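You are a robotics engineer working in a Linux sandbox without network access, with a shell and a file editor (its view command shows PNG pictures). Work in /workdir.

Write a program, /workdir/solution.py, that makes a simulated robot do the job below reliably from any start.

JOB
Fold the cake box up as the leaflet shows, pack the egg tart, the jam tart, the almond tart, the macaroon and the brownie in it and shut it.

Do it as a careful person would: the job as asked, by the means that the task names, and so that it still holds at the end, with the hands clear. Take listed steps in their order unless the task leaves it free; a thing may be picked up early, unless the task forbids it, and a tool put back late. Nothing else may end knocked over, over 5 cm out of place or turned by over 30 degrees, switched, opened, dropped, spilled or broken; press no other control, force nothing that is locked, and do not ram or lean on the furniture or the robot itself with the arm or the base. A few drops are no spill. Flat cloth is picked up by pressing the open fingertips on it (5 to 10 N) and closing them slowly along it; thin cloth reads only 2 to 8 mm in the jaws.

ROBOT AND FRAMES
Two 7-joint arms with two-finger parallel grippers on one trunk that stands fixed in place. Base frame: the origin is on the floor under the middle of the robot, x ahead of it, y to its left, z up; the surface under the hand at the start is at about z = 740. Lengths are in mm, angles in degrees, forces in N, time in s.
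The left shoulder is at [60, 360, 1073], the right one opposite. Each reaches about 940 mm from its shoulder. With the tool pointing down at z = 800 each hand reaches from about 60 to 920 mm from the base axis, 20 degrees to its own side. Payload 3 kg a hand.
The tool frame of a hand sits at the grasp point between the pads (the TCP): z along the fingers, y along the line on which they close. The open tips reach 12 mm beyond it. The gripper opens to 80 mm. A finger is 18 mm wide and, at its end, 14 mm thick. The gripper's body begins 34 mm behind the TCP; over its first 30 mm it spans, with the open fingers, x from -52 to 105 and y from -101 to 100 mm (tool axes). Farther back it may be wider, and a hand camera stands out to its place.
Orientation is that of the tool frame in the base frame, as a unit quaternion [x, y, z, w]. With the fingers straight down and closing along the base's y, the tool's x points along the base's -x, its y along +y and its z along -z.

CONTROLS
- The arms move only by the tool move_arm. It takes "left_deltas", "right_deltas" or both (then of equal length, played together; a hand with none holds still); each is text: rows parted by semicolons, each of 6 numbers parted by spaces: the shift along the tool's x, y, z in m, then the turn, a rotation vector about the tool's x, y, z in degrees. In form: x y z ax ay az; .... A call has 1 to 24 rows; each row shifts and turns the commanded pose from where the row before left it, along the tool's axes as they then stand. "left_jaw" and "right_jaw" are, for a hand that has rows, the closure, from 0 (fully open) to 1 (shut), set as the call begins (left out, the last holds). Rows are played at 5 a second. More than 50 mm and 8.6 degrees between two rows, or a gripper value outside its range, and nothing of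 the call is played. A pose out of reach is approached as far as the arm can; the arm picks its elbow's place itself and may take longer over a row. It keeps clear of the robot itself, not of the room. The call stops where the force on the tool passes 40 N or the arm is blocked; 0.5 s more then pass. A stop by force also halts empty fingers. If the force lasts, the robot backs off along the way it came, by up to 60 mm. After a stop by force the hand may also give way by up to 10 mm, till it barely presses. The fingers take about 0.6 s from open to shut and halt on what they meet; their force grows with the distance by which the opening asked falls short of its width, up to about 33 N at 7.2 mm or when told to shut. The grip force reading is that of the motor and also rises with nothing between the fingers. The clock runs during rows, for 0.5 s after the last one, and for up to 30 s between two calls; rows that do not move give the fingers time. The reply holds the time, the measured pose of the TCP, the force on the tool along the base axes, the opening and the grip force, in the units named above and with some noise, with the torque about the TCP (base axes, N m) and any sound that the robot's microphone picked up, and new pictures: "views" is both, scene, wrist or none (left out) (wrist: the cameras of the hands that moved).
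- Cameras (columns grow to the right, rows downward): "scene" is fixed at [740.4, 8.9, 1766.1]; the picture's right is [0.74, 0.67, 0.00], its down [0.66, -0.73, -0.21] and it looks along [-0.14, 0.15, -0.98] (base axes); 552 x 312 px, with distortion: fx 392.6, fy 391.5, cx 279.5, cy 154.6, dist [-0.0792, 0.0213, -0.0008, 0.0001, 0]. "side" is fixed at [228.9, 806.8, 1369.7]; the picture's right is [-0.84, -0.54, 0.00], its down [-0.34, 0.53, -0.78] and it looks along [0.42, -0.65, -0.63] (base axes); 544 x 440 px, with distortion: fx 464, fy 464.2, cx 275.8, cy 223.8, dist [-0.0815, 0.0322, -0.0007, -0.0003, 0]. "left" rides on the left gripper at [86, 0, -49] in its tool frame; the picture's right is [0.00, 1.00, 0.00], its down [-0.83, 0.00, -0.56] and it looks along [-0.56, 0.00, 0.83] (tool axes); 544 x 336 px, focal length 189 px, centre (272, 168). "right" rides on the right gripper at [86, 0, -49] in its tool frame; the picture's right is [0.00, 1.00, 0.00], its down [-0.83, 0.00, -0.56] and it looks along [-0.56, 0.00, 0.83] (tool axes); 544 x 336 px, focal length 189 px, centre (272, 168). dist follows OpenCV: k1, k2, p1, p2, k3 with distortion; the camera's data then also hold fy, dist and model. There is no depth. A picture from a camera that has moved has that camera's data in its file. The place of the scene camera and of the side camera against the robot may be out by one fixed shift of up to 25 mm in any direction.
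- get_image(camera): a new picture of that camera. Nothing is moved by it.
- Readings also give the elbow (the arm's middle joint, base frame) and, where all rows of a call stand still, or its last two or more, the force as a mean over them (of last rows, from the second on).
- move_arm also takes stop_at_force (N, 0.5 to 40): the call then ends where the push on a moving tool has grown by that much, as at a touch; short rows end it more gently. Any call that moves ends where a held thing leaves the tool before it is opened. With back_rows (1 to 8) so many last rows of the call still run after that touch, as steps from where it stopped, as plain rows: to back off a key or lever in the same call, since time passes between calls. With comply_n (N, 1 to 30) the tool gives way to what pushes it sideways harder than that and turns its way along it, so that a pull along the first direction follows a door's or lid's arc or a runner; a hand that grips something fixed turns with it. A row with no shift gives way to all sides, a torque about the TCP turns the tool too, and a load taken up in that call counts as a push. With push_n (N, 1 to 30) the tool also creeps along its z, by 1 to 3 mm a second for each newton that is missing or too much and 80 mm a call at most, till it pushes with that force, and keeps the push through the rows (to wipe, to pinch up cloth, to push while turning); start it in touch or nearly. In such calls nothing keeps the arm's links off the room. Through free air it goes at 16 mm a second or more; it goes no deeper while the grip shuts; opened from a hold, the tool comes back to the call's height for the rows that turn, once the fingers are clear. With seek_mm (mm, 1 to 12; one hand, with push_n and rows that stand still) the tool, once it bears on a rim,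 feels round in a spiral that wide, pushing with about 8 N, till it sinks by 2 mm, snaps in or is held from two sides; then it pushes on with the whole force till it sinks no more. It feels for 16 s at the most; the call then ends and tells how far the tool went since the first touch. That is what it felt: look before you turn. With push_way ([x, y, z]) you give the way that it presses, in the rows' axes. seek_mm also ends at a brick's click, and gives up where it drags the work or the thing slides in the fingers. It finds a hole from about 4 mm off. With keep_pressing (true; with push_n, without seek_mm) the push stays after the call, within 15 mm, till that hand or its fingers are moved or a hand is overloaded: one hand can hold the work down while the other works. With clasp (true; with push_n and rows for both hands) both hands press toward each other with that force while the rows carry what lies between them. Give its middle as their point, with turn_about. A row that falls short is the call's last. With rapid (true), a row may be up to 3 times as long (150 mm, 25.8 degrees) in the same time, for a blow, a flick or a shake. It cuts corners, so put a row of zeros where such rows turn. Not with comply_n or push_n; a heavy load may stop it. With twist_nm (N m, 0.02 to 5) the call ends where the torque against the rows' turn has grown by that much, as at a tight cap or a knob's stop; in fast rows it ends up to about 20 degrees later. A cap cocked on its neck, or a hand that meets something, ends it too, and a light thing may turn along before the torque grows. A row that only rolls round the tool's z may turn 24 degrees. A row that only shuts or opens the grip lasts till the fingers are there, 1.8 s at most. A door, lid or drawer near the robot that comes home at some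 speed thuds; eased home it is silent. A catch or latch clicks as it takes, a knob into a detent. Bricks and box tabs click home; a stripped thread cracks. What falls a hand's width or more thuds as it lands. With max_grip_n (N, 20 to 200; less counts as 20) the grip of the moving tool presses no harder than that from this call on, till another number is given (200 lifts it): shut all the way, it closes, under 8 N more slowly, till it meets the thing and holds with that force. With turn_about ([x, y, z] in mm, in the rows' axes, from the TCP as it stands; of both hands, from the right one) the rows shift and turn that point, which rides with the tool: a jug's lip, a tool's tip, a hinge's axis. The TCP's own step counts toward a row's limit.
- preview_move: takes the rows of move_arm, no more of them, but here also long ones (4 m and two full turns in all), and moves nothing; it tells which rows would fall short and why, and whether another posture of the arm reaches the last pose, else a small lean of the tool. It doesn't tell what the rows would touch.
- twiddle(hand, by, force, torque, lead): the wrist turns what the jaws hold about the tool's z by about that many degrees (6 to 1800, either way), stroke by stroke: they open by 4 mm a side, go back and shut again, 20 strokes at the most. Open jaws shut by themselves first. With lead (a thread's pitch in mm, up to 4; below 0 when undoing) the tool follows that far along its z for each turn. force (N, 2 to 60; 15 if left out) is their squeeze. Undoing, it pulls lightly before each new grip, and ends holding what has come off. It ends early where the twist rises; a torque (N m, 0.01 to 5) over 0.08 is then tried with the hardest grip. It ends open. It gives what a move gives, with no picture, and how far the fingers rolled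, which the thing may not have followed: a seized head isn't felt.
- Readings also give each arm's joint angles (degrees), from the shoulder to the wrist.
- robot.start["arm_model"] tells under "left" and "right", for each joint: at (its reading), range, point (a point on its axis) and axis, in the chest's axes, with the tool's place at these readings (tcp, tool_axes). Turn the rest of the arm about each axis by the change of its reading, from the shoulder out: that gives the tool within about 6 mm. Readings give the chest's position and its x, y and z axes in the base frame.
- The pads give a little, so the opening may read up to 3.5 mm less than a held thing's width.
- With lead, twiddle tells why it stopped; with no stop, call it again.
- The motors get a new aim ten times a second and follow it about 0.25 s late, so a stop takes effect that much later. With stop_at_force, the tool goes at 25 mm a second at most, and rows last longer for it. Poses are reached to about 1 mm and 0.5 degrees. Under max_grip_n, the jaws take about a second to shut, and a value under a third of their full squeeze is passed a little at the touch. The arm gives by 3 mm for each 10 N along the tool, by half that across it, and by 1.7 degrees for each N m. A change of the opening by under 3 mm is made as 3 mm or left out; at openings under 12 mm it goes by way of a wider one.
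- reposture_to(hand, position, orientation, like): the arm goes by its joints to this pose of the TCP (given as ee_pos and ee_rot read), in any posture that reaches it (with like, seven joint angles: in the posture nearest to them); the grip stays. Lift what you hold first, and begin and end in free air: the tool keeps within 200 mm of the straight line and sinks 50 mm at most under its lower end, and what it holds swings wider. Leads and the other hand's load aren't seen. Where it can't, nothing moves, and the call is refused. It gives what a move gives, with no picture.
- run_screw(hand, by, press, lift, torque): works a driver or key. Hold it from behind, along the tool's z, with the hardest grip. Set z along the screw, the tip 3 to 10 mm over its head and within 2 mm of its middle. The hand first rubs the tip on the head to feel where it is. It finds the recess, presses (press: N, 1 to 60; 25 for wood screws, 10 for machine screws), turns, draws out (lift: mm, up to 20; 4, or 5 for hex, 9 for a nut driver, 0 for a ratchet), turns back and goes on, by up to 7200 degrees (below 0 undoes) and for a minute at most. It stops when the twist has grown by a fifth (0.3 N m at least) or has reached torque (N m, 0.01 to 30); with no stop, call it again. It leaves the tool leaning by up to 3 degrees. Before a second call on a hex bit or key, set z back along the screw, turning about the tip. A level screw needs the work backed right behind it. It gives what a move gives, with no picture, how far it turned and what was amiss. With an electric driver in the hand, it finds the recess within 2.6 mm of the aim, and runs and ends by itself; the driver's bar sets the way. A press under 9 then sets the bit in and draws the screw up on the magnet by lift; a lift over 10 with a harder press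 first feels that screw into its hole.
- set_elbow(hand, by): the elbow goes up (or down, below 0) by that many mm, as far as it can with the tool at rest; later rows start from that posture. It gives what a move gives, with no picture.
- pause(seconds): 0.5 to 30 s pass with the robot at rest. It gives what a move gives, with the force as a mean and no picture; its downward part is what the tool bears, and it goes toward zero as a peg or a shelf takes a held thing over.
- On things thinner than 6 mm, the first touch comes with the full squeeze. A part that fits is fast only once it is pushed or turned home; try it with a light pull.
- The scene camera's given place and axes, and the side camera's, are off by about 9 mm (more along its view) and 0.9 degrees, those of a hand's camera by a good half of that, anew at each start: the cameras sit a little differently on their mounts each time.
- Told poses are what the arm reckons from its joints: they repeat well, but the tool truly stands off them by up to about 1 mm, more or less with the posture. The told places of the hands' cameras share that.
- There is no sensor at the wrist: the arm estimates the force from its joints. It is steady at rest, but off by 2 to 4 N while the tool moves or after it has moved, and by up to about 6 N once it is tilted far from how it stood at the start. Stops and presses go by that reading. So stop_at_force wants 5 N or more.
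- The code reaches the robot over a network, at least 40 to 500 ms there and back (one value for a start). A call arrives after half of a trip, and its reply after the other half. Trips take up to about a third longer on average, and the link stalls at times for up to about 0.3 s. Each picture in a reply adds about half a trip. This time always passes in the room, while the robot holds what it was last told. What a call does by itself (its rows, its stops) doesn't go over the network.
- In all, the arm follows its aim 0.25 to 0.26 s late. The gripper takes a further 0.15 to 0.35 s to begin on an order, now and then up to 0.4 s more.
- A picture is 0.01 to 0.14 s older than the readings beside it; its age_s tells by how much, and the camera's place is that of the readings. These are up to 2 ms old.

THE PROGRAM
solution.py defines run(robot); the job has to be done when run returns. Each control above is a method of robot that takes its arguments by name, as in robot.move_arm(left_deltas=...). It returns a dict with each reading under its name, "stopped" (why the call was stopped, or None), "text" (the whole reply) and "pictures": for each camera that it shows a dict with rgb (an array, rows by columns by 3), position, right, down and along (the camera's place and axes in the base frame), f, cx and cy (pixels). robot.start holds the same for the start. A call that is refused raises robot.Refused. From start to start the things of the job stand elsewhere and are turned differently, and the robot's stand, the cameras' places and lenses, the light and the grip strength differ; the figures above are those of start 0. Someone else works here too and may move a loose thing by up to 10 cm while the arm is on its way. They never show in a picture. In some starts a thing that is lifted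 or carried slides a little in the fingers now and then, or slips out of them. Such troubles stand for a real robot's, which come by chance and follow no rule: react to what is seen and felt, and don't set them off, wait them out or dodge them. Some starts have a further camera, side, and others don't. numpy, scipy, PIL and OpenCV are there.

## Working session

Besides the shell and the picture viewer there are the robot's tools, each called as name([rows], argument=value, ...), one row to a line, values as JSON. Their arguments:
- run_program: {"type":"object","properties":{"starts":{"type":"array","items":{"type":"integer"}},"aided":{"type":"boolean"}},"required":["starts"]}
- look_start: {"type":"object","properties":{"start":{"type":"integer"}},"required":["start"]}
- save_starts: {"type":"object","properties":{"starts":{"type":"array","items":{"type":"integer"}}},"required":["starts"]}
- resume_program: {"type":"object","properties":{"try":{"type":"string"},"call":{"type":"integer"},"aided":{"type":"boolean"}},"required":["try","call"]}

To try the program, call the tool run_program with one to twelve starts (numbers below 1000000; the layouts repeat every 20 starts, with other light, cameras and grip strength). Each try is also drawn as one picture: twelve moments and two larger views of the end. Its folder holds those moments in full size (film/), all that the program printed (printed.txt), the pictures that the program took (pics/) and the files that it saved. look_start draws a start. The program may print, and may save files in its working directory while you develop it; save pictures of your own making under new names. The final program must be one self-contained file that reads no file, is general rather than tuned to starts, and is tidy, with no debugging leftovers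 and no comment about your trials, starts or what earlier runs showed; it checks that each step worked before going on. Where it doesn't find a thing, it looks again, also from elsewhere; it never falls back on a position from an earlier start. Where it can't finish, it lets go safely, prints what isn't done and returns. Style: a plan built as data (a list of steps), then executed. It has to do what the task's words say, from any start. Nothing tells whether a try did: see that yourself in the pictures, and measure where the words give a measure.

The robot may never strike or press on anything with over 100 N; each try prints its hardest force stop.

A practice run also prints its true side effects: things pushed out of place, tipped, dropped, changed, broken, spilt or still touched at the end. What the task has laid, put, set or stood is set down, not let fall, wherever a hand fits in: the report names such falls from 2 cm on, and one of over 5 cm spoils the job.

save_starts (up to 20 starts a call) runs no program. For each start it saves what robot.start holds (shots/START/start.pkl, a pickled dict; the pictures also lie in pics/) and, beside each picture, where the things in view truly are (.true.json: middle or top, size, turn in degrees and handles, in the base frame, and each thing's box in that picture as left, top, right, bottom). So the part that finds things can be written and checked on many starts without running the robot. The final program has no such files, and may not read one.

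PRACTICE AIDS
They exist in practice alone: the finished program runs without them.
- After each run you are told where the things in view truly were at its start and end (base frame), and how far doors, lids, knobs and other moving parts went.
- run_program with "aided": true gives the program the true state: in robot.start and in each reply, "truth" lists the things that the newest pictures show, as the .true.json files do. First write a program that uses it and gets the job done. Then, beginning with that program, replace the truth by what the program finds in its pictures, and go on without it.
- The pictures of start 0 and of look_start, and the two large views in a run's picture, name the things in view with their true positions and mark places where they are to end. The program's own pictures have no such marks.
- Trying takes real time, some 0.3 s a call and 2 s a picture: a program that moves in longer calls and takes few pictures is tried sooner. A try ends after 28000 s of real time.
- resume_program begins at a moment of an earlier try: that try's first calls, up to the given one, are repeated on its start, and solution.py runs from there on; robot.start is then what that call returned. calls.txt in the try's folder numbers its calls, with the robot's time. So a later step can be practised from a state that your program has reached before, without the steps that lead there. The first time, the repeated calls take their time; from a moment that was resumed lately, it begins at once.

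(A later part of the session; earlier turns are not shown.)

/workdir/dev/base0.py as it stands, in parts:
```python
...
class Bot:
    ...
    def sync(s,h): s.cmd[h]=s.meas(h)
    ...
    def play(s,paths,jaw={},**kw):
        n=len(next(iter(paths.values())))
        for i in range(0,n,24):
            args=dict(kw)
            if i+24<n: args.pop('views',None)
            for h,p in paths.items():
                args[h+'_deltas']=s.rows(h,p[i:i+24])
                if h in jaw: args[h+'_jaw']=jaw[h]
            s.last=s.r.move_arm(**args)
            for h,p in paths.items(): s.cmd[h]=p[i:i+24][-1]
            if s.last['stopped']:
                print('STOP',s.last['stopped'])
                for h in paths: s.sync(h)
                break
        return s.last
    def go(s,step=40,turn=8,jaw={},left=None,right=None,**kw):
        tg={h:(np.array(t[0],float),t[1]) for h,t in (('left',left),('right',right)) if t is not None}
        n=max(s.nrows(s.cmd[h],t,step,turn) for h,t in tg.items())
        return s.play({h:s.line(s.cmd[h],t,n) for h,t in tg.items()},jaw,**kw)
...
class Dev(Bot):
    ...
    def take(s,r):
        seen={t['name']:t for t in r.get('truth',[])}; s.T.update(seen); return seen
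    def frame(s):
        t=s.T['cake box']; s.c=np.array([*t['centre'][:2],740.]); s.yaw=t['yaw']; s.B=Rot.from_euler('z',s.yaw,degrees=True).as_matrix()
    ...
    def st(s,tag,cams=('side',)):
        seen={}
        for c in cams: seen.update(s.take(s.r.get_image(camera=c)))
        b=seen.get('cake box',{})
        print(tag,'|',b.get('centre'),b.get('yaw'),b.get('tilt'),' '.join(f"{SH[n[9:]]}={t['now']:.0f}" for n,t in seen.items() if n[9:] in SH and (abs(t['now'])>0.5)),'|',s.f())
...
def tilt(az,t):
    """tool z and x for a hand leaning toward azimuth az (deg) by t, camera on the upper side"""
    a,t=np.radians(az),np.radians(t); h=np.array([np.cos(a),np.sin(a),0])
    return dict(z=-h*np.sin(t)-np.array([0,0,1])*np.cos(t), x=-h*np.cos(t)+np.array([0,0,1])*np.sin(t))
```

```bash
cd /workdir; cat > dev/e7.py <<'E'
def run(robot):
    b=Dev(robot); b.last=robot.pause(seconds=0.5); b.sync('left'); b.sync('right'); b.take(robot.get_image(camera='side')); b.frame()
    b.cmd['right']=b.P((40,-20,8),**tilt(-30,35)); b.cmd['right'][0][:2]=(574+40,86-20)
    H=tilt(-90,45)
    b.go(left=b.P((-170,75,80)),right=b.P((40,-20,60),**tilt(-30,35)))
    b.go(right=b.P((45,-80,50),**H)); b.go(right=b.P((45,-80,20),**H),step=10); b.go(right=b.P((45,-80,5),**H),step=2)
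    def at(x,z): return b.P((x-9,60,z+12.2))
    def ang(): return b.T['cake box left side']['now']
    def pt(a,a0):
        t=np.radians(a)
        if a<=90:
            ov=np.interp(a,[a0,max(a0+1,70)],[min(20,48*np.sin(np.radians(a0))-2),9])
            return at(-86.5-48*np.cos(t)-1.5*np.sin(t)+2,1.5+48*np.sin(t)-1.5*np.cos(t)-ov)
        r=40; return at(-86.5-r*np.cos(t)-1.5*np.sin(t)+2,1.5+r*np.sin(t)-1.5*np.cos(t))
    b.go(left=at(-145,30))
    for a in (60,75,90,105,120,135,150):
        b.frame(); a0=ang()
        p=pt(a0,a0); q=(p[0]-b.B@np.array([10,0,0]),p[1])
        b.go(left=q)
        P=[pt(t,a0) for t in np.linspace(a0,a,int((a-a0)/5)+2)]
        b.play({'left':P}); b.st(f'to{a}')
        b.play({'left':P[::-2]+[q]}); b.st('rel')
    robot.pause(seconds=20); b.st('later')
E
cat dev/base0.py dev/e7.py > solution.py
```

```text
(no output)
```

resume_program(try="runs/009_start10", call=52, aided=true)

```text
start 10: the program ran to its end; ended at 173 s after 44 calls; force stops 0; side effects: tart box is still touched; picture: runs/013_start10/film.png
truly, at the start (base frame, mm): cake box middle [660.0, 58.0, 741.0], turned 0.0 degrees; egg tart middle [615.0, -188.0, 761.0], turned -90.0 degrees; cake box inside top [660.0, 60.0, 743.0], turned 0.0 degrees; jam tart middle [615.0, -272.0, 761.0], turned -86.0 degrees; almond tart middle [700.0, -188.0, 761.0], turned -82.0 degrees; macaroon middle [700.0, -272.0, 762.0], turned -78.0 degrees; brownie middle [785.0, -230.0, 761.0], turned -74.0 degrees; brown pastry board middle [700.0, -230.0, 745.0], turned -90.0 degrees; cake box back wall middle [661.0, 174.0, 741.0], turned to -0.0 degrees (shut 90.0, open 0.0); cake box left back ear middle [551.0, 175.0, 741.0], turned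 to 0.0 degrees (shut 90.0, open 0.0); cake box lid middle [662.0, 285.0, 741.0], turned to 0.0 degrees (shut 90.0, open 0.0); cake box right back ear middle [772.0, 173.0, 741.0], turned to 0.0 degrees (shut 90.0, open 0.0); cake box left lid wing middle [561.0, 289.0, 741.0], turned to 0.0 degrees (shut 90.0, open 0.0); red napkin middle [668.0, -627.0, 768.0], its own corners [[647.0, -597.0, 741.0], [666.0, -751.0, 741.0], [764.0, -563.0, 767.0], [682.0, -478.0, 749.0]], 21% lying open; cake box left side middle [550.0, 59.0, 741.0], turned to 0.0 degrees (shut 90.0, open 0.0); cake box right lid wing middle [763.0, 287.0, 741.0], turned to 0.0 degrees (shut 90.0, open 0.0)
truly, at the end (base frame, mm): cake box middle [585.0, 89.0, 741.0], turned -4.0 degrees; egg tart middle [615.0, -188.0, 761.0], turned -90.0 degrees; cake box inside top [585.0, 91.0, 743.0], turned -4.0 degrees; jam tart middle [615.0, -272.0, 761.0], turned -86.0 degrees; almond tart middle [700.0, -188.0, 761.0], turned -82.0 degrees; macaroon middle [700.0, -272.0, 762.0], turned -78.0 degrees; brownie middle [785.0, -230.0, 761.0], turned -74.0 degrees; cake box front wall middle [576.0, -26.0, 742.0], turned to 0.4 degrees (shut 90.0, open 0.0); cake box right front ear middle [686.0, -36.0, 742.0], turned to 0.2 degrees (shut 90.0, open 0.0); cake box wall top middle [574.0, -54.0, 742.0], turned to -0.0 degrees (shut 90.0, open 0.0); cake box left back ear middle [489.0, 212.0, 757.0], turned to 0.0 degrees (shut 90.0, open 0.0); cake box left side middle [480.0, 97.0, 757.0], turned to 38.7 degrees (shut 90.0, open 0.0); cake box right side middle [695.0, 81.0, 742.0], turned to 1.3 degrees (shut 90.0, open 0.0); cake box inner wall middle [572.0, -80.0, 742.0], turned to -0.0 degrees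 (shut 90.0, open 0.0); cake box left front ear middle [471.0, -20.0, 757.0], turned to -0.0 degrees (shut 90.0, open 0.0); cake box back wall middle [594.0, 205.0, 742.0], turned to -0.0 degrees (shut 90.0, open 0.0)
truly, parts that move: cake box back wall turns from 90 (shut) to 0 (open) degrees: -0 at the start, -0.2 to -0 on the way, -0 at the end; cake box left back ear turns from 90 (shut) to 0 (open) degrees: 0 at the start, 0 to 0 on the way, 0 at the end; cake box lid turns from 90 (shut) to 0 (open) degrees: 0 at the start, 0 to 0 on the way, 0 at the end; cake box right back ear turns from 90 (shut) to 0 (open) degrees: 0 at the start, 0 to 0 on the way, 0 at the end; cake box left lid wing turns from 90 (shut) to 0 (open) degrees: 0 at the start, 0 to 0 on the way, 0 at the end; cake box left side turns from 90 (shut) to 0 (open) degrees: 0 at the start, 0 to 76.2 on the way, 38.7 at the end; cake box right lid wing turns from 90 (shut) to 0 (open) degrees: 0 at the start, 0 to 0 on the way, 0 at the end; cake box right side turns from 90 (shut) to 0 (open) degrees: 1.4 at the start, 1.3 to 1.4 on the way, 1.3 at the end
to60 | [580.0, 87.0, 742.0] -2.0 0 LS=54 RS=1 |  l[-122.4   61.2   41.4] F[-3.6  1.8 -3. ] r[ 46.  -79.7  17.4] F[-6.  -2.5 27.5]
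rel | [580.0, 87.0, 741.0] -2.0 0 LS=20 RS=1 |  l[-149.1   60.2   13.7] F[ 0.6 -1.2 -0.1] r[ 46.1 -79.7  17.4] F[-4.  -0.4 25.5]
to75 | [581.0, 88.0, 742.0] -3.0 0 LS=56 RS=1 |  l[-121.5   61.8   41.8] F[-4.1  0.5 -2.5] r[ 47.3 -78.8  17.4] F[-3.  -0.1 25.5]
rel | [581.0, 88.0, 741.0] -3.0 0 LS=29 RS=1 |  l[-161.7   60.7    6.4] F[ 0.5 -1.4  0.5] r[ 47.3 -78.7  17.4] F[-2.1  0.2 25. ]
to90 | [583.0, 89.0, 741.0] -3.0 0 LS=64 RS=1 |  l[-115.4   61.9   46. ] F[-7.2 -0.2  4.9] r[ 48.3 -79.   17.4] F[-0.8  0.8 24.5]
rel | [583.0, 89.0, 741.0] -3.0 0 LS=32 RS=1 |  l[-164.5   60.9    5.6] F[-0.1 -0.  -0.6] r[ 48.3 -79.   17.4] F[-1.   0.5 24.6]
to105 | [585.0, 89.0, 741.0] -4.0 0 LS=76 RS=1 |  l[-105.5   61.9   44.7] F[-5.4 -1.5  4. ] r[ 46.9 -80.5  17.4] F[ 0.1  0.2 24.4]
rel | [585.0, 89.0, 741.0] -4.0 0 LS=38 RS=1 |  l[-162.8   61.1    8.7] F[ 0.  -0.3  0.5] r[ 46.9 -80.5  17.4] F[-0.1  0.1 24.8]
to120 | [585.0, 89.0, 741.0] -4.0 0 LS=75 RS=1 |  l[-108.8   61.6   44. ] F[-3.7 -1.5  3.8] r[ 46.3 -79.8  17.4] F[ 0.5  0.5 24.8]
rel | [585.0, 89.0, 741.0] -4.0 0 LS=40 RS=1 |  l[-174.1   60.9   14. ] F[ 1.4 -0.   0.3] r[ 46.3 -79.5  17.4] F[ 0.4  0.8 23.9]
to135 | [585.0, 89.0, 741.0] -4.0 0 LS=39 RS=1 |  l[-98.5  62.2  37.1] F[1.1 0.4 1. ] r[ 46.2 -79.6  17.4] F[ 0.2  0.4 24.3]
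rel | [585.0, 89.0, 741.0] -4.0 0 LS=39 RS=1 |  l[-172.4   61.4   15.2] F[ 0.1 -1.  -0.8] r[ 46.2 -79.6  17.4] F[ 0.2  0.1 24.8]
to150 | [585.0, 89.0, 741.0] -4.0 0 LS=39 RS=1 |  l[-92.9  62.2  28.7] F[-0.3  0.4 -1. ] r[ 46.2 -79.6  17.4] F[ 0.2  0.3 24.8]
rel | [585.0, 89.0, 741.0] -4.0 0 LS=39 RS=1 |  l[-173.    61.1   14. ] F[ 1.8 -2.5  0. ] r[ 46.2 -79.6  17.4] F[ 0.4  0.5 24.4]
later | [585.0, 89.0, 741.0] -4.0 0 LS=39 RS=1 |  l[-173.    61.1   14. ] F[ 1.8 -2.5  0. ] r[ 46.2 -79.6  17.4] F[ 0.4  0.5 24.4]
```

```bash
cd /workdir; python3 - <<'E'
s=open('dev/base0.py').read()
s=s.replace("""            for h,p in paths.items(): s.cmd[h]=p[i:i+24][-1]
""","""            for h,p in paths.items(): s.cmd[h]=p[i:i+24][-1]
            for l in s.last['text'].split('\\n'):
                if not l.startswith(('clock','left_','right_','chest','left joints allow','right joints allow')): print('NOTE',l[:400],s.last['left_joint angles'],s.last['right_joint angles'])
""")
open('dev/base0.py','w').write(s)
s=open('dev/e7.py').read()
s=s.replace("(60,75,90,105,120,135,150)","(90,)").replace("robot.pause(seconds=20); b.st('later')","print(b.last.keys())")
open('dev/e7.py','w').write(s)
E
cat dev/base0.py dev/e7.py > solution.py
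```

```text
(no output)
```

resume_program(try="runs/009_start10", call=52, aided=true)

```text
start 10: the program ran to its end; ended at 97 s after 12 calls; force stops 0; side effects: tart box is still touched; picture: runs/014_start10/film.png
truly, at the start (base frame, mm): cake box middle [660.0, 58.0, 741.0], turned 0.0 degrees; egg tart middle [615.0, -188.0, 761.0], turned -90.0 degrees; cake box inside top [660.0, 60.0, 743.0], turned 0.0 degrees; jam tart middle [615.0, -272.0, 761.0], turned -86.0 degrees; almond tart middle [700.0, -188.0, 761.0], turned -82.0 degrees; macaroon middle [700.0, -272.0, 762.0], turned -78.0 degrees; brownie middle [785.0, -230.0, 761.0], turned -74.0 degrees; brown pastry board middle [700.0, -230.0, 745.0], turned -90.0 degrees; cake box back wall middle [661.0, 174.0, 741.0], turned to -0.0 degrees (shut 90.0, open 0.0); cake box left back ear middle [551.0, 175.0, 741.0], turned to 0.0 degrees (shut 90.0, open 0.0); cake box lid middle [662.0, 285.0, 741.0], turned to 0.0 degrees (shut 90.0, open 0.0); cake box right back ear middle [772.0, 173.0, 741.0], turned to 0.0 degrees (shut 90.0, open 0.0); cake box left lid wing middle [561.0, 289.0, 741.0], turned to 0.0 degrees (shut 90.0, open 0.0); red napkin middle [668.0, -627.0, 768.0], its own corners [[647.0, -597.0, 741.0], [666.0, -751.0, 741.0], [764.0, -563.0, 767.0], [682.0, -478.0, 749.0]], 21% lying open; cake box left side middle [550.0, 59.0, 741.0], turned to 0.0 degrees (shut 90.0, open 0.0); cake box right lid wing middle [763.0, 287.0, 741.0], turned to 0.0 degrees (shut 90.0, open 0.0)
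truly, at the end (base frame, mm): cake box middle [580.0, 87.0, 741.0], turned -2.0 degrees; egg tart middle [615.0, -188.0, 761.0], turned -90.0 degrees; cake box inside top [580.0, 89.0, 743.0], turned -2.0 degrees; jam tart middle [615.0, -272.0, 761.0], turned -86.0 degrees; almond tart middle [700.0, -188.0, 761.0], turned -82.0 degrees; macaroon middle [700.0, -272.0, 762.0], turned -78.0 degrees; brownie middle [785.0, -230.0, 761.0], turned -74.0 degrees; cake box front wall middle [576.0, -28.0, 742.0], turned to 0.4 degrees (shut 90.0, open 0.0); cake box right front ear middle [687.0, -33.0, 742.0], turned to 0.3 degrees (shut 90.0, open 0.0); cake box wall top middle [575.0, -56.0, 742.0], turned to -0.0 degrees (shut 90.0, open 0.0); cake box left side middle [472.0, 91.0, 753.0], turned to 27.1 degrees (shut 90.0, open 0.0); cake box left back ear middle [475.0, 206.0, 752.0], turned to 0.0 degrees (shut 90.0, open 0.0); cake box right side middle [690.0, 84.0, 742.0], turned to 1.3 degrees (shut 90.0, open 0.0); cake box inner wall middle [575.0, -83.0, 742.0], turned to -0.0 degrees (shut 90.0, open 0.0); cake box left front ear middle [468.0, -27.0, 752.0], turned to -0.0 degrees (shut 90.0, open 0.0); cake box back wall middle [583.0, 203.0, 742.0], turned to -0.0 degrees (shut 90.0, open 0.0)
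truly, parts that move: cake box back wall turns from 90 (shut) to 0 (open) degrees: -0 at the start, -0.4 to -0 on the way, -0 at the end; cake box left back ear turns from 90 (shut) to 0 (open) degrees: 0 at the start, 0 to 0 on the way, 0 at the end; cake box lid turns from 90 (shut) to 0 (open) degrees: 0 at the start, 0 to 0 on the way, 0 at the end; cake box right back ear turns from 90 (shut) to 0 (open) degrees: 0 at the start, 0 to 0 on the way, 0 at the end; cake box left lid wing turns from 90 (shut) to 0 (open) degrees: 0 at the start, 0 to 0 on the way, 0 at the end; cake box left side turns from 90 (shut) to 0 (open) degrees: 0 at the start, 0 to 56 on the way, 27.1 at the end; cake box right lid wing turns from 90 (shut) to 0 (open) degrees: 0 at the start, 0 to 0 on the way, 0 at the end; cake box right side turns from 90 (shut) to 0 (open) degrees: 1.4 at the start, 1.3 to 1.4 on the way, 1.3 at the end
NOTE left hand out of reach, approached as far as the arm can: row 10 (row 10: joint 5, 6 at its end (1 is at the shoulder); short by 6.0 mm and 1.0 degrees) [37.3, 39.3, -13.0, 109.2, -164.9, -33.0, -165.6] [5.1, 51.2, 26.3, 102.0, 61.7, 25.2, 53.2]
to90 | [580.0, 87.0, 742.0] -2.0 0 LS=56 RS=1 |  l[-120.8   61.5   41.8] F[-2.8  0.7 -3.4] r[ 46.  -79.7  17.5] F[-4.2 -0.8 26. ]
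rel | [580.0, 87.0, 741.0] -2.0 0 LS=27 RS=1 |  l[-172.4   60.7    4.2] F[-1.2 -1.6 -0.3] r[ 46.2 -79.6  17.4] F[-3.4 -0.5 25.4]
dict_keys(['stopped', 'text', 'clock', 'left_ee_pos', 'left_ee_rot', 'left_contact_force', 'left_torque', 'left_opening', 'left_grasp_force', 'left_joint angles', 'left_elbow', 'right_ee_pos', 'right_ee_rot', 'right_contact_force', 'right_torque', 'right_opening', 'right_grasp_force', 'right_joint angles', 'right_elbow', "left joints allow a turn about the tool's z of", 'chest position', 'chest axes', 'truth', 'pictures'])
```

```bash
cd /workdir; ls; ls dev runs; cat dev/base0.py
```

```text
dev
kin.py
pics
runs
shots
solution.py
start0
tmp
tools.py
dev:
base0.py
e1.py
e2.py
e3.py
e4.py
e5.py
e6.py
e7.py
e8.py

runs:
002_start0
003_start10
004_start10
005_start10
006_start10
007_start10
008_start10
009_start10
010_start10
011_start10
012_start10
013_start10
014_start10
import numpy as np, cv2, json, pickle
from scipy.spatial.transform import Rotation as Rot, Slerp
np.set_printoptions(precision=1,suppress=True,linewidth=200)
def unit(v): v=np.array(v,float); return v/np.linalg.norm(v)
def axes(z,x):
    z=unit(z); x=np.array(x,float); x=unit(x-z*(x@z)); return np.stack([x,np.cross(z,x),z],1)
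class Bot:
    def __init__(s,robot):
        s.r=robot; s.last=robot.start; s.cmd={}; s.sync('left'); s.sync('right')
    def meas(s,h): return np.array(s.last[h+'_ee_pos'],float), Rot.from_quat(s.last[h+'_ee_rot']).as_matrix()
    def sync(s,h): s.cmd[h]=s.meas(h)
    def line(s,a,b,n):
        sl=Slerp([0,1],Rot.from_matrix([a[1],b[1]]))
        return [(a[0]+(np.array(b[0])-a[0])*k/n, sl(k/n).as_matrix()) for k in range(1,n+1)]
    def nrows(s,a,b,step,turn):
        return max(1,int(np.ceil(max(np.linalg.norm(np.array(b[0])-a[0])/step, np.degrees(Rot.from_matrix(a[1].T@b[1]).magnitude())/turn)-1e-6)))
    def rows(s,h,poses):
        a=s.cmd[h]; out=[]
        for b in poses:
            d=a[1].T@(b[0]-a[0])/1000; w=Rot.from_matrix(a[1].T@b[1]).as_rotvec(degrees=True)
            out.append(' '.join(f'{v:.6f}' for v in [*d,*w])); a=b
        return '; '.join(out)
    def play(s,paths,jaw={},**kw):
        n=len(next(iter(paths.values())))
        for i in range(0,n,24):
            args=dict(kw)
            if i+24<n: args.pop('views',None)
            for h,p in paths.items():
                args[h+'_deltas']=s.rows(h,p[i:i+24])
                if h in jaw: args[h+'_jaw']=jaw[h]
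            s.last=s.r.move_arm(**args)
            for h,p in paths.items(): s.cmd[h]=p[i:i+24][-1]
            for l in s.last['text'].split('\n'):
                if not l.startswith(('clock','left_','right_','chest','left joints allow','right joints allow')): print('NOTE',l[:400],s.last['left_joint angles'],s.last['right_joint angles'])
            if s.last['stopped']:
                print('STOP',s.last['stopped'])
                for h in paths: s.sync(h)
                break
        return s.last
    def go(s,step=40,turn=8,jaw={},left=None,right=None,**kw):
        tg={h:(np.array(t[0],float),t[1]) for h,t in (('left',left),('right',right)) if t is not None}
        n=max(s.nrows(s.cmd[h],t,step,turn) for h,t in tg.items())
        return s.play({h:s.line(s.cmd[h],t,n) for h,t in tg.items()},jaw,**kw)
SH={'left side':'LS','right side':'RS','left front ear':'LF','right front ear':'RF','left back ear':'LB','right back ear':'RB','front wall':'FW','wall top':'WT','inner wall':'IW','back wall':'BW','lid':'LID','left lid wing':'LW','right lid wing':'RW','lid flap':'FL'}
class Dev(Bot):
    def __init__(s,robot):
        super().__init__(robot); s.T={}; s.take(robot.start)
    def take(s,r):
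        seen={t['name']:t for t in r.get('truth',[])}; s.T.update(seen); return seen
    def frame(s):
        t=s.T['cake box']; s.c=np.array([*t['centre'][:2],740.]); s.yaw=t['yaw']; s.B=Rot.from_euler('z',s.yaw,degrees=True).as_matrix()
    def P(s,p,z=(0,0,-1),x=(-1,0,0)): return (s.c+s.B@np.array(p,float), s.B@axes(z,x))
    def st(s,tag,cams=('side',)):
        seen={}
        for c in cams: seen.update(s.take(s.r.get_image(camera=c)))
        b=seen.get('cake box',{})
        print(tag,'|',b.get('centre'),b.get('yaw'),b.get('tilt'),' '.join(f"{SH[n[9:]]}={t['now']:.0f}" for n,t in seen.items() if n[9:] in SH and (abs(t['now'])>0.5)),'|',s.f())
    def f(s):
        o=''
        for h in ('left','right'):
            p,R=s.meas(h); o+=f" {h[0]}{s.B.T@(p-s.c)} F{s.B.T@np.array(s.last[h+'_contact_force'])}"
        return o
def tilt(az,t):
    """tool z and x for a hand leaning toward azimuth az (deg) by t, camera on the upper side"""
    a,t=np.radians(az),np.radians(t); h=np.array([np.cos(a),np.sin(a),0])
    return dict(z=-h*np.sin(t)-np.array([0,0,1])*np.cos(t), x=-h*np.cos(t)+np.array([0,0,1])*np.sin(t))
```

```bash
cd /workdir; cat kin.py; cat tools.py; cat dev/e7.py; cat tmp/k.py
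```

```text
import numpy as np
from scipy.spatial.transform import Rotation as Rot
from scipy.spatial import cKDTree
from tools import load
AM=load(0)['arm_model']
DH=[(0,333,0),(0,0,-90),(0,316,90),(82.5,0,90),(-82.5,384,-90),(0,0,90),(88,0,90)]
def toq(h,r):
    r=np.array(r,float); s=-1 if h=='left' else 1
    return np.radians([s*r[0],r[1],s*r[2],-r[3],s*r[4],180-r[5],s*r[6]+45])
def frames(h,r):
    T=np.eye(4); T[:3,3]=[60,360 if h=='left' else -360,740]; out=[]
    for (a,d,al),q in zip(DH,toq(h,r)):
        ca,sa,c,s=np.cos(np.radians(al)),np.sin(np.radians(al)),np.cos(q),np.sin(q)
        T=T@np.array([[c,-s,0,a],[s*ca,c*ca,-sa,-d*sa],[s*sa,c*sa,ca,d*ca],[0,0,0,1]]); out.append(T)
    c,s=np.cos(np.radians(135)),np.sin(np.radians(135))
    out.append(T@np.array([[c,-s,0,0],[s,c,0,0],[0,0,1,207],[0,0,0,1]])); return out
LO,HI=np.array(AM['left']['range']).T
def ik(h,r,p,R,it=12):
    r=np.array(r,float); s=-1 if h=='left' else 1; sg=np.array([s,1,s,-1,s,-1,s])
    for _ in range(it):
        F=frames(h,r); T=F[-1]
        e=np.r_[(p-T[:3,3])/300,Rot.from_matrix(R@T[:3,:3].T).as_rotvec()]
        if np.abs(e).max()<3e-4: break
        J=np.array([np.r_[np.cross(f[:3,2],T[:3,3]-f[:3,3])/300,f[:3,2]]*g for f,g in zip(F,sg)]).T
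        free=np.ones(7)
        for _ in range(3):
            Jf=J*free; d=np.degrees(Jf.T@np.linalg.solve(Jf@Jf.T+1e-3*np.eye(6),e))
            bad=((r+d<LO)|(r+d>HI))&(free>0)
            if not bad.any(): break
            free[bad]=0
        r=np.clip(r+d*min(1,10/max(np.abs(d).max(),1e-9)),LO,HI)
    T=frames(h,r)[-1]
    return r,np.linalg.norm(p-T[:3,3]),np.degrees(Rot.from_matrix(R@T[:3,:3].T).magnitude())
def boxpts(lo,hi,st=9):
    g=[np.linspace(a,b,max(2,int(np.ceil((b-a)/st))+1)) for a,b in zip(lo,hi)]
    P=np.stack(np.meshgrid(*g),-1).reshape(-1,3); m=((P==np.array(lo,float))|(P==np.array(hi,float))).any(1); return P[m]
def cyl(a,b,r0,r1=None,st=12,cap=True):
    a,b=np.array(a,float),np.array(b,float); r1=r1 or r0; L=np.linalg.norm(b-a); z=(b-a)/L
    x=np.cross(z,[.3,.5,.81]); x/=np.linalg.norm(x); y=np.cross(z,x); P=[]
    def ring(c,r): t=np.linspace(0,2*np.pi,max(4,int(6.28*r/st)),endpoint=False); P.append(c+r*(np.outer(np.cos(t),x)+np.outer(np.sin(t),y)))
    for u in np.linspace(0,1,int(L/st)+2): ring(a+(b-a)*u,r0+(r1-r0)*u)
    for c,r in ((a,r0),(b,r1)):
        for q in np.arange(1,r,st): ring(c,q)
    return np.vstack(P)
PARTS={'l2':(1,cyl((0,0,-60),(0,0,130),60)),'l3':(2,np.vstack([cyl((0,0,-316),(0,0,-60),60),cyl((82,-55,0),(82,110,0),58)])),
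 'l4':(3,np.vstack([cyl((0,0,-55),(0,0,110),58),cyl((-82,30,0),(-82,124,0),56)])),
 'l5':(4,np.vstack([cyl((0,0,-264),(0,0,-200),56),cyl((0,10,-200),(0,85,-60),52,38),cyl((0,40,0),(0,125,0),50)])),
 'l6':(5,np.vstack([cyl((0,0,-44),(0,0,56),48),cyl((88,-51,0),(88,82,0),45),cyl((0,10,0),(88,20,0),48)])),
 'l7':(7,np.vstack([cyl((0,0,-155),(0,0,-100),45),boxpts((-30,0,-148),(30,88,-105))])),
 'hand':(7,np.vstack([boxpts((-21,-102,-60),(21,102,-34)),boxpts((-32,-102,-100),(32,102,-60))])),
 'cam':(7,np.vstack([boxpts((68,-16,-66),(105,16,-32)),cyl((30,0,-100),(86,0,-49),9)]))}
def cloud(h,r,op=0):
    F=frames(h,r); C={n:P@F[k][:3,:3].T+F[k][:3,3] for n,(k,P) in PARTS.items()}
    f=np.vstack([boxpts((-9,op/2,-6),(9,op/2+14,12.2),5),boxpts((-10.5,op/2+4,-34),(10.5,op/2+26,-18),7)]); f=np.vstack([f,f*[1,-1,1]])
    C['fing']=f@F[7][:3,:3].T+F[7][:3,3]; return C
def clearance(A,B):
    na=sum([[n]*len(p) for n,p in A.items()],[]); nb=sum([[n]*len(p) for n,p in B.items()],[])
    d,j=cKDTree(np.vstack(list(B.values()))).query(np.vstack(list(A.values())),distance_upper_bound=120); i=d.argmin()
    return (round(d[i]),na[i],nb[j[i]]) if np.isfinite(d[i]) else (120,'','')
def floor(A):
    n=min((k for k in A if k!='fing'),key=lambda k:A[k][:,2].min()); return round(A[n][:,2].min()-740),n
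def reach(h,p,R,r=None,n=15):
    from scipy.spatial.transform import Slerp
    r=np.array(AM[h]['at'] if r is None else r,float); T=frames(h,r)[-1]; sl=Slerp([0,1],Rot.from_matrix([T[:3,:3],R]))
    for k in range(1,n+1): r,e,a=ik(h,r,T[:3,3]+(np.array(p)-T[:3,3])*k/n,sl(k/n).as_matrix())
    return r,e,a
if __name__=='__main__':
    np.set_printoptions(precision=1,suppress=True)
    for h in AM: T=frames(h,AM[h]['at'])[-1]; print(T[:3,3],np.array(AM[h]['tcp'])+[0,0,1073],T[:3,:3].T.round(2).tolist())
    print(reach('left',[639.8,59.7,900],np.diag([-1.,1,-1])),[21.5, 29.7, 6.5, 103.2, -4.5, 47.5, 30.3])
    print(frames('left',[-34.3, 31.9, 39.3, 115.4, -152.2, 32.7, -38.9])[-1][:3,3],[741.5, 320.3, 926.0])
    print(frames('right',[18.6, 68.2, 12.5, 59.4, 27.0, 59.7, 69.3])[-1][:3,3])
import numpy as np, cv2, pickle, json, glob, sys
def mosaic(ims, cols, out, scale=1.0, labels=None):
    ims=[cv2.resize(i,None,fx=scale,fy=scale,interpolation=cv2.INTER_CUBIC if scale>1 else cv2.INTER_AREA) for i in ims]
    h=max(i.shape[0] for i in ims); w=max(i.shape[1] for i in ims)
    rows=(len(ims)+cols-1)//cols
    M=np.zeros((rows*h,cols*w,3),np.uint8)
    for k,i in enumerate(ims):
        r,c=divmod(k,cols); M[r*h:r*h+i.shape[0],c*w:c*w+i.shape[1]]=i
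        if labels: cv2.putText(M,str(labels[k]),(c*w+4,r*h+16),0,0.55,(0,255,0),2)
    cv2.imwrite(out,M)
def load(s): return pickle.load(open(f'/workdir/shots/{s}/start.pkl','rb'))
def truth(s):
    T={}
    for f in glob.glob(f'/workdir/shots/{s}/pics/*.true.json'):
        for t in json.load(open(f))['things']: T[t['name']]=t
    return T
def ray(p,u,v):
    K=np.array([[p['f'],0,p['cx']],[0,p.get('fy',p['f']),p['cy']],[0,0,1.]])
    d=np.array(p.get('dist',np.zeros(5)),float)
    n=cv2.undistortPoints(np.array([[[u,v]]],float),K,d)[0,0]
    r=np.array(p['right'])*n[0]+np.array(p['down'])*n[1]+np.array(p['along'])
    return np.array(p['position'],float),r/np.linalg.norm(r)
def onz(p,u,v,z):
    o,r=ray(p,u,v); return o+r*(z-o[2])/r[2]
def tri(rays):
    A=sum(np.eye(3)-np.outer(r,r) for o,r in rays); b=sum((np.eye(3)-np.outer(r,r))@o for o,r in rays)
    return np.linalg.solve(A,b)
def proj(p,X):
    X=np.atleast_2d(X)-np.array(p['position'])
    z=X@np.array(p['along']); x=X@np.array(p['right'])/z; y=X@np.array(p['down'])/z
    if 'dist' in p:
        k1,k2,p1,p2,k3=p['dist']; r2=x*x+y*y; s=1+k1*r2+k2*r2**2+k3*r2**3
        x,y=x*s+2*p1*x*y+p2*(r2+2*x*x), y*s+p1*(r2+2*y*y)+2*p2*x*y
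    return np.stack([x*p['f']+p['cx'],y*p.get('fy',p['f'])+p['cy']],-1)
def pic(path):
    p=json.load(open(path.replace('.png','.json'))); p['bgr']=cv2.imread(path); p['rgb']=p['bgr'][:,:,::-1]; return p
def rect(p,c,yaw,xr,yr,z,sc):
    xs=np.arange(xr[0],xr[1],1/sc); ys=np.arange(yr[1],yr[0],-1/sc)
    X,Y=np.meshgrid(xs,ys); a=np.radians(yaw)
    W=np.stack([c[0]+X*np.cos(a)-Y*np.sin(a),c[1]+X*np.sin(a)+Y*np.cos(a),X*0+z],-1).reshape(-1,3)
    uv=proj(p,W).reshape(*X.shape,2).astype(np.float32)
    return cv2.remap(np.ascontiguousarray(p['rgb'][:,:,::-1]),uv[...,0],uv[...,1],cv2.INTER_CUBIC)
def ticks(im,xr,yr,sc,step=20):
    for x in range(int(np.ceil(xr[0]/step))*step,int(xr[1]),step):
        u=int((x-xr[0])*sc); cv2.line(im,(u,0),(u,12),(255,0,0),1); cv2.putText(im,str(x),(u-12,24),0,0.4,(255,0,0),1)
    for y in range(int(np.ceil(yr[0]/step))*step,int(yr[1]),step):
        v=int((yr[1]-y)*sc); cv2.line(im,(0,v),(12,v),(255,0,0),1); cv2.putText(im,str(y),(14,v+4),0,0.4,(255,0,0),1)
    return im
def run(robot):
    b=Dev(robot); b.last=robot.pause(seconds=0.5); b.sync('left'); b.sync('right'); b.take(robot.get_image(camera='side')); b.frame()
    b.cmd['right']=b.P((40,-20,8),**tilt(-30,35)); b.cmd['right'][0][:2]=(574+40,86-20)
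    H=tilt(-90,45)
    b.go(left=b.P((-170,75,80)),right=b.P((40,-20,60),**tilt(-30,35)))
    b.go(right=b.P((45,-80,50),**H)); b.go(right=b.P((45,-80,20),**H),step=10); b.go(right=b.P((45,-80,5),**H),step=2)
    def at(x,z): return b.P((x-9,60,z+12.2))
    def ang(): return b.T['cake box left side']['now']
    def pt(a,a0):
        t=np.radians(a)
        if a<=90:
            ov=np.interp(a,[a0,max(a0+1,70)],[min(20,48*np.sin(np.radians(a0))-2),9])
            return at(-86.5-48*np.cos(t)-1.5*np.sin(t)+2,1.5+48*np.sin(t)-1.5*np.cos(t)-ov)
        r=40; return at(-86.5-r*np.cos(t)-1.5*np.sin(t)+2,1.5+r*np.sin(t)-1.5*np.cos(t))
    b.go(left=at(-145,30))
    for a in (90,):
        b.frame(); a0=ang()
        p=pt(a0,a0); q=(p[0]-b.B@np.array([10,0,0]),p[1])
        b.go(left=q)
        P=[pt(t,a0) for t in np.linspace(a0,a,int((a-a0)/5)+2)]
        b.play({'left':P}); b.st(f'to{a}')
        b.play({'left':P[::-2]+[q]}); b.st('rel')
    print(b.last.keys())
import sys; sys.path.insert(0,'/workdir')
from kin import *
exec(open('dev/base0.py').read())
c=np.array([578,86,740.])
def P(p,z=(0,0,-1),x=(-1,0,0)): return c+p,axes(z,x)
def t(tag,L,R,op=(0,0),rl=None):
    a,e,_=reach('left',*L,r=rl); b,e2,_=reach('right',*R); A=cloud('left',a,op[0]);B=cloud('right',b,op[1])
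    print(tag,round(e),round(e2),clearance(A,B),floor(A),floor(B),a,b)
for hx in (0,40):
  for az,tl in ((-90,45),(-70,45)):
    for lx in (-140,-50):
        t((hx,az,lx),P((lx,75,30)),P((hx,-80,17),**tilt(az,tl)))
```

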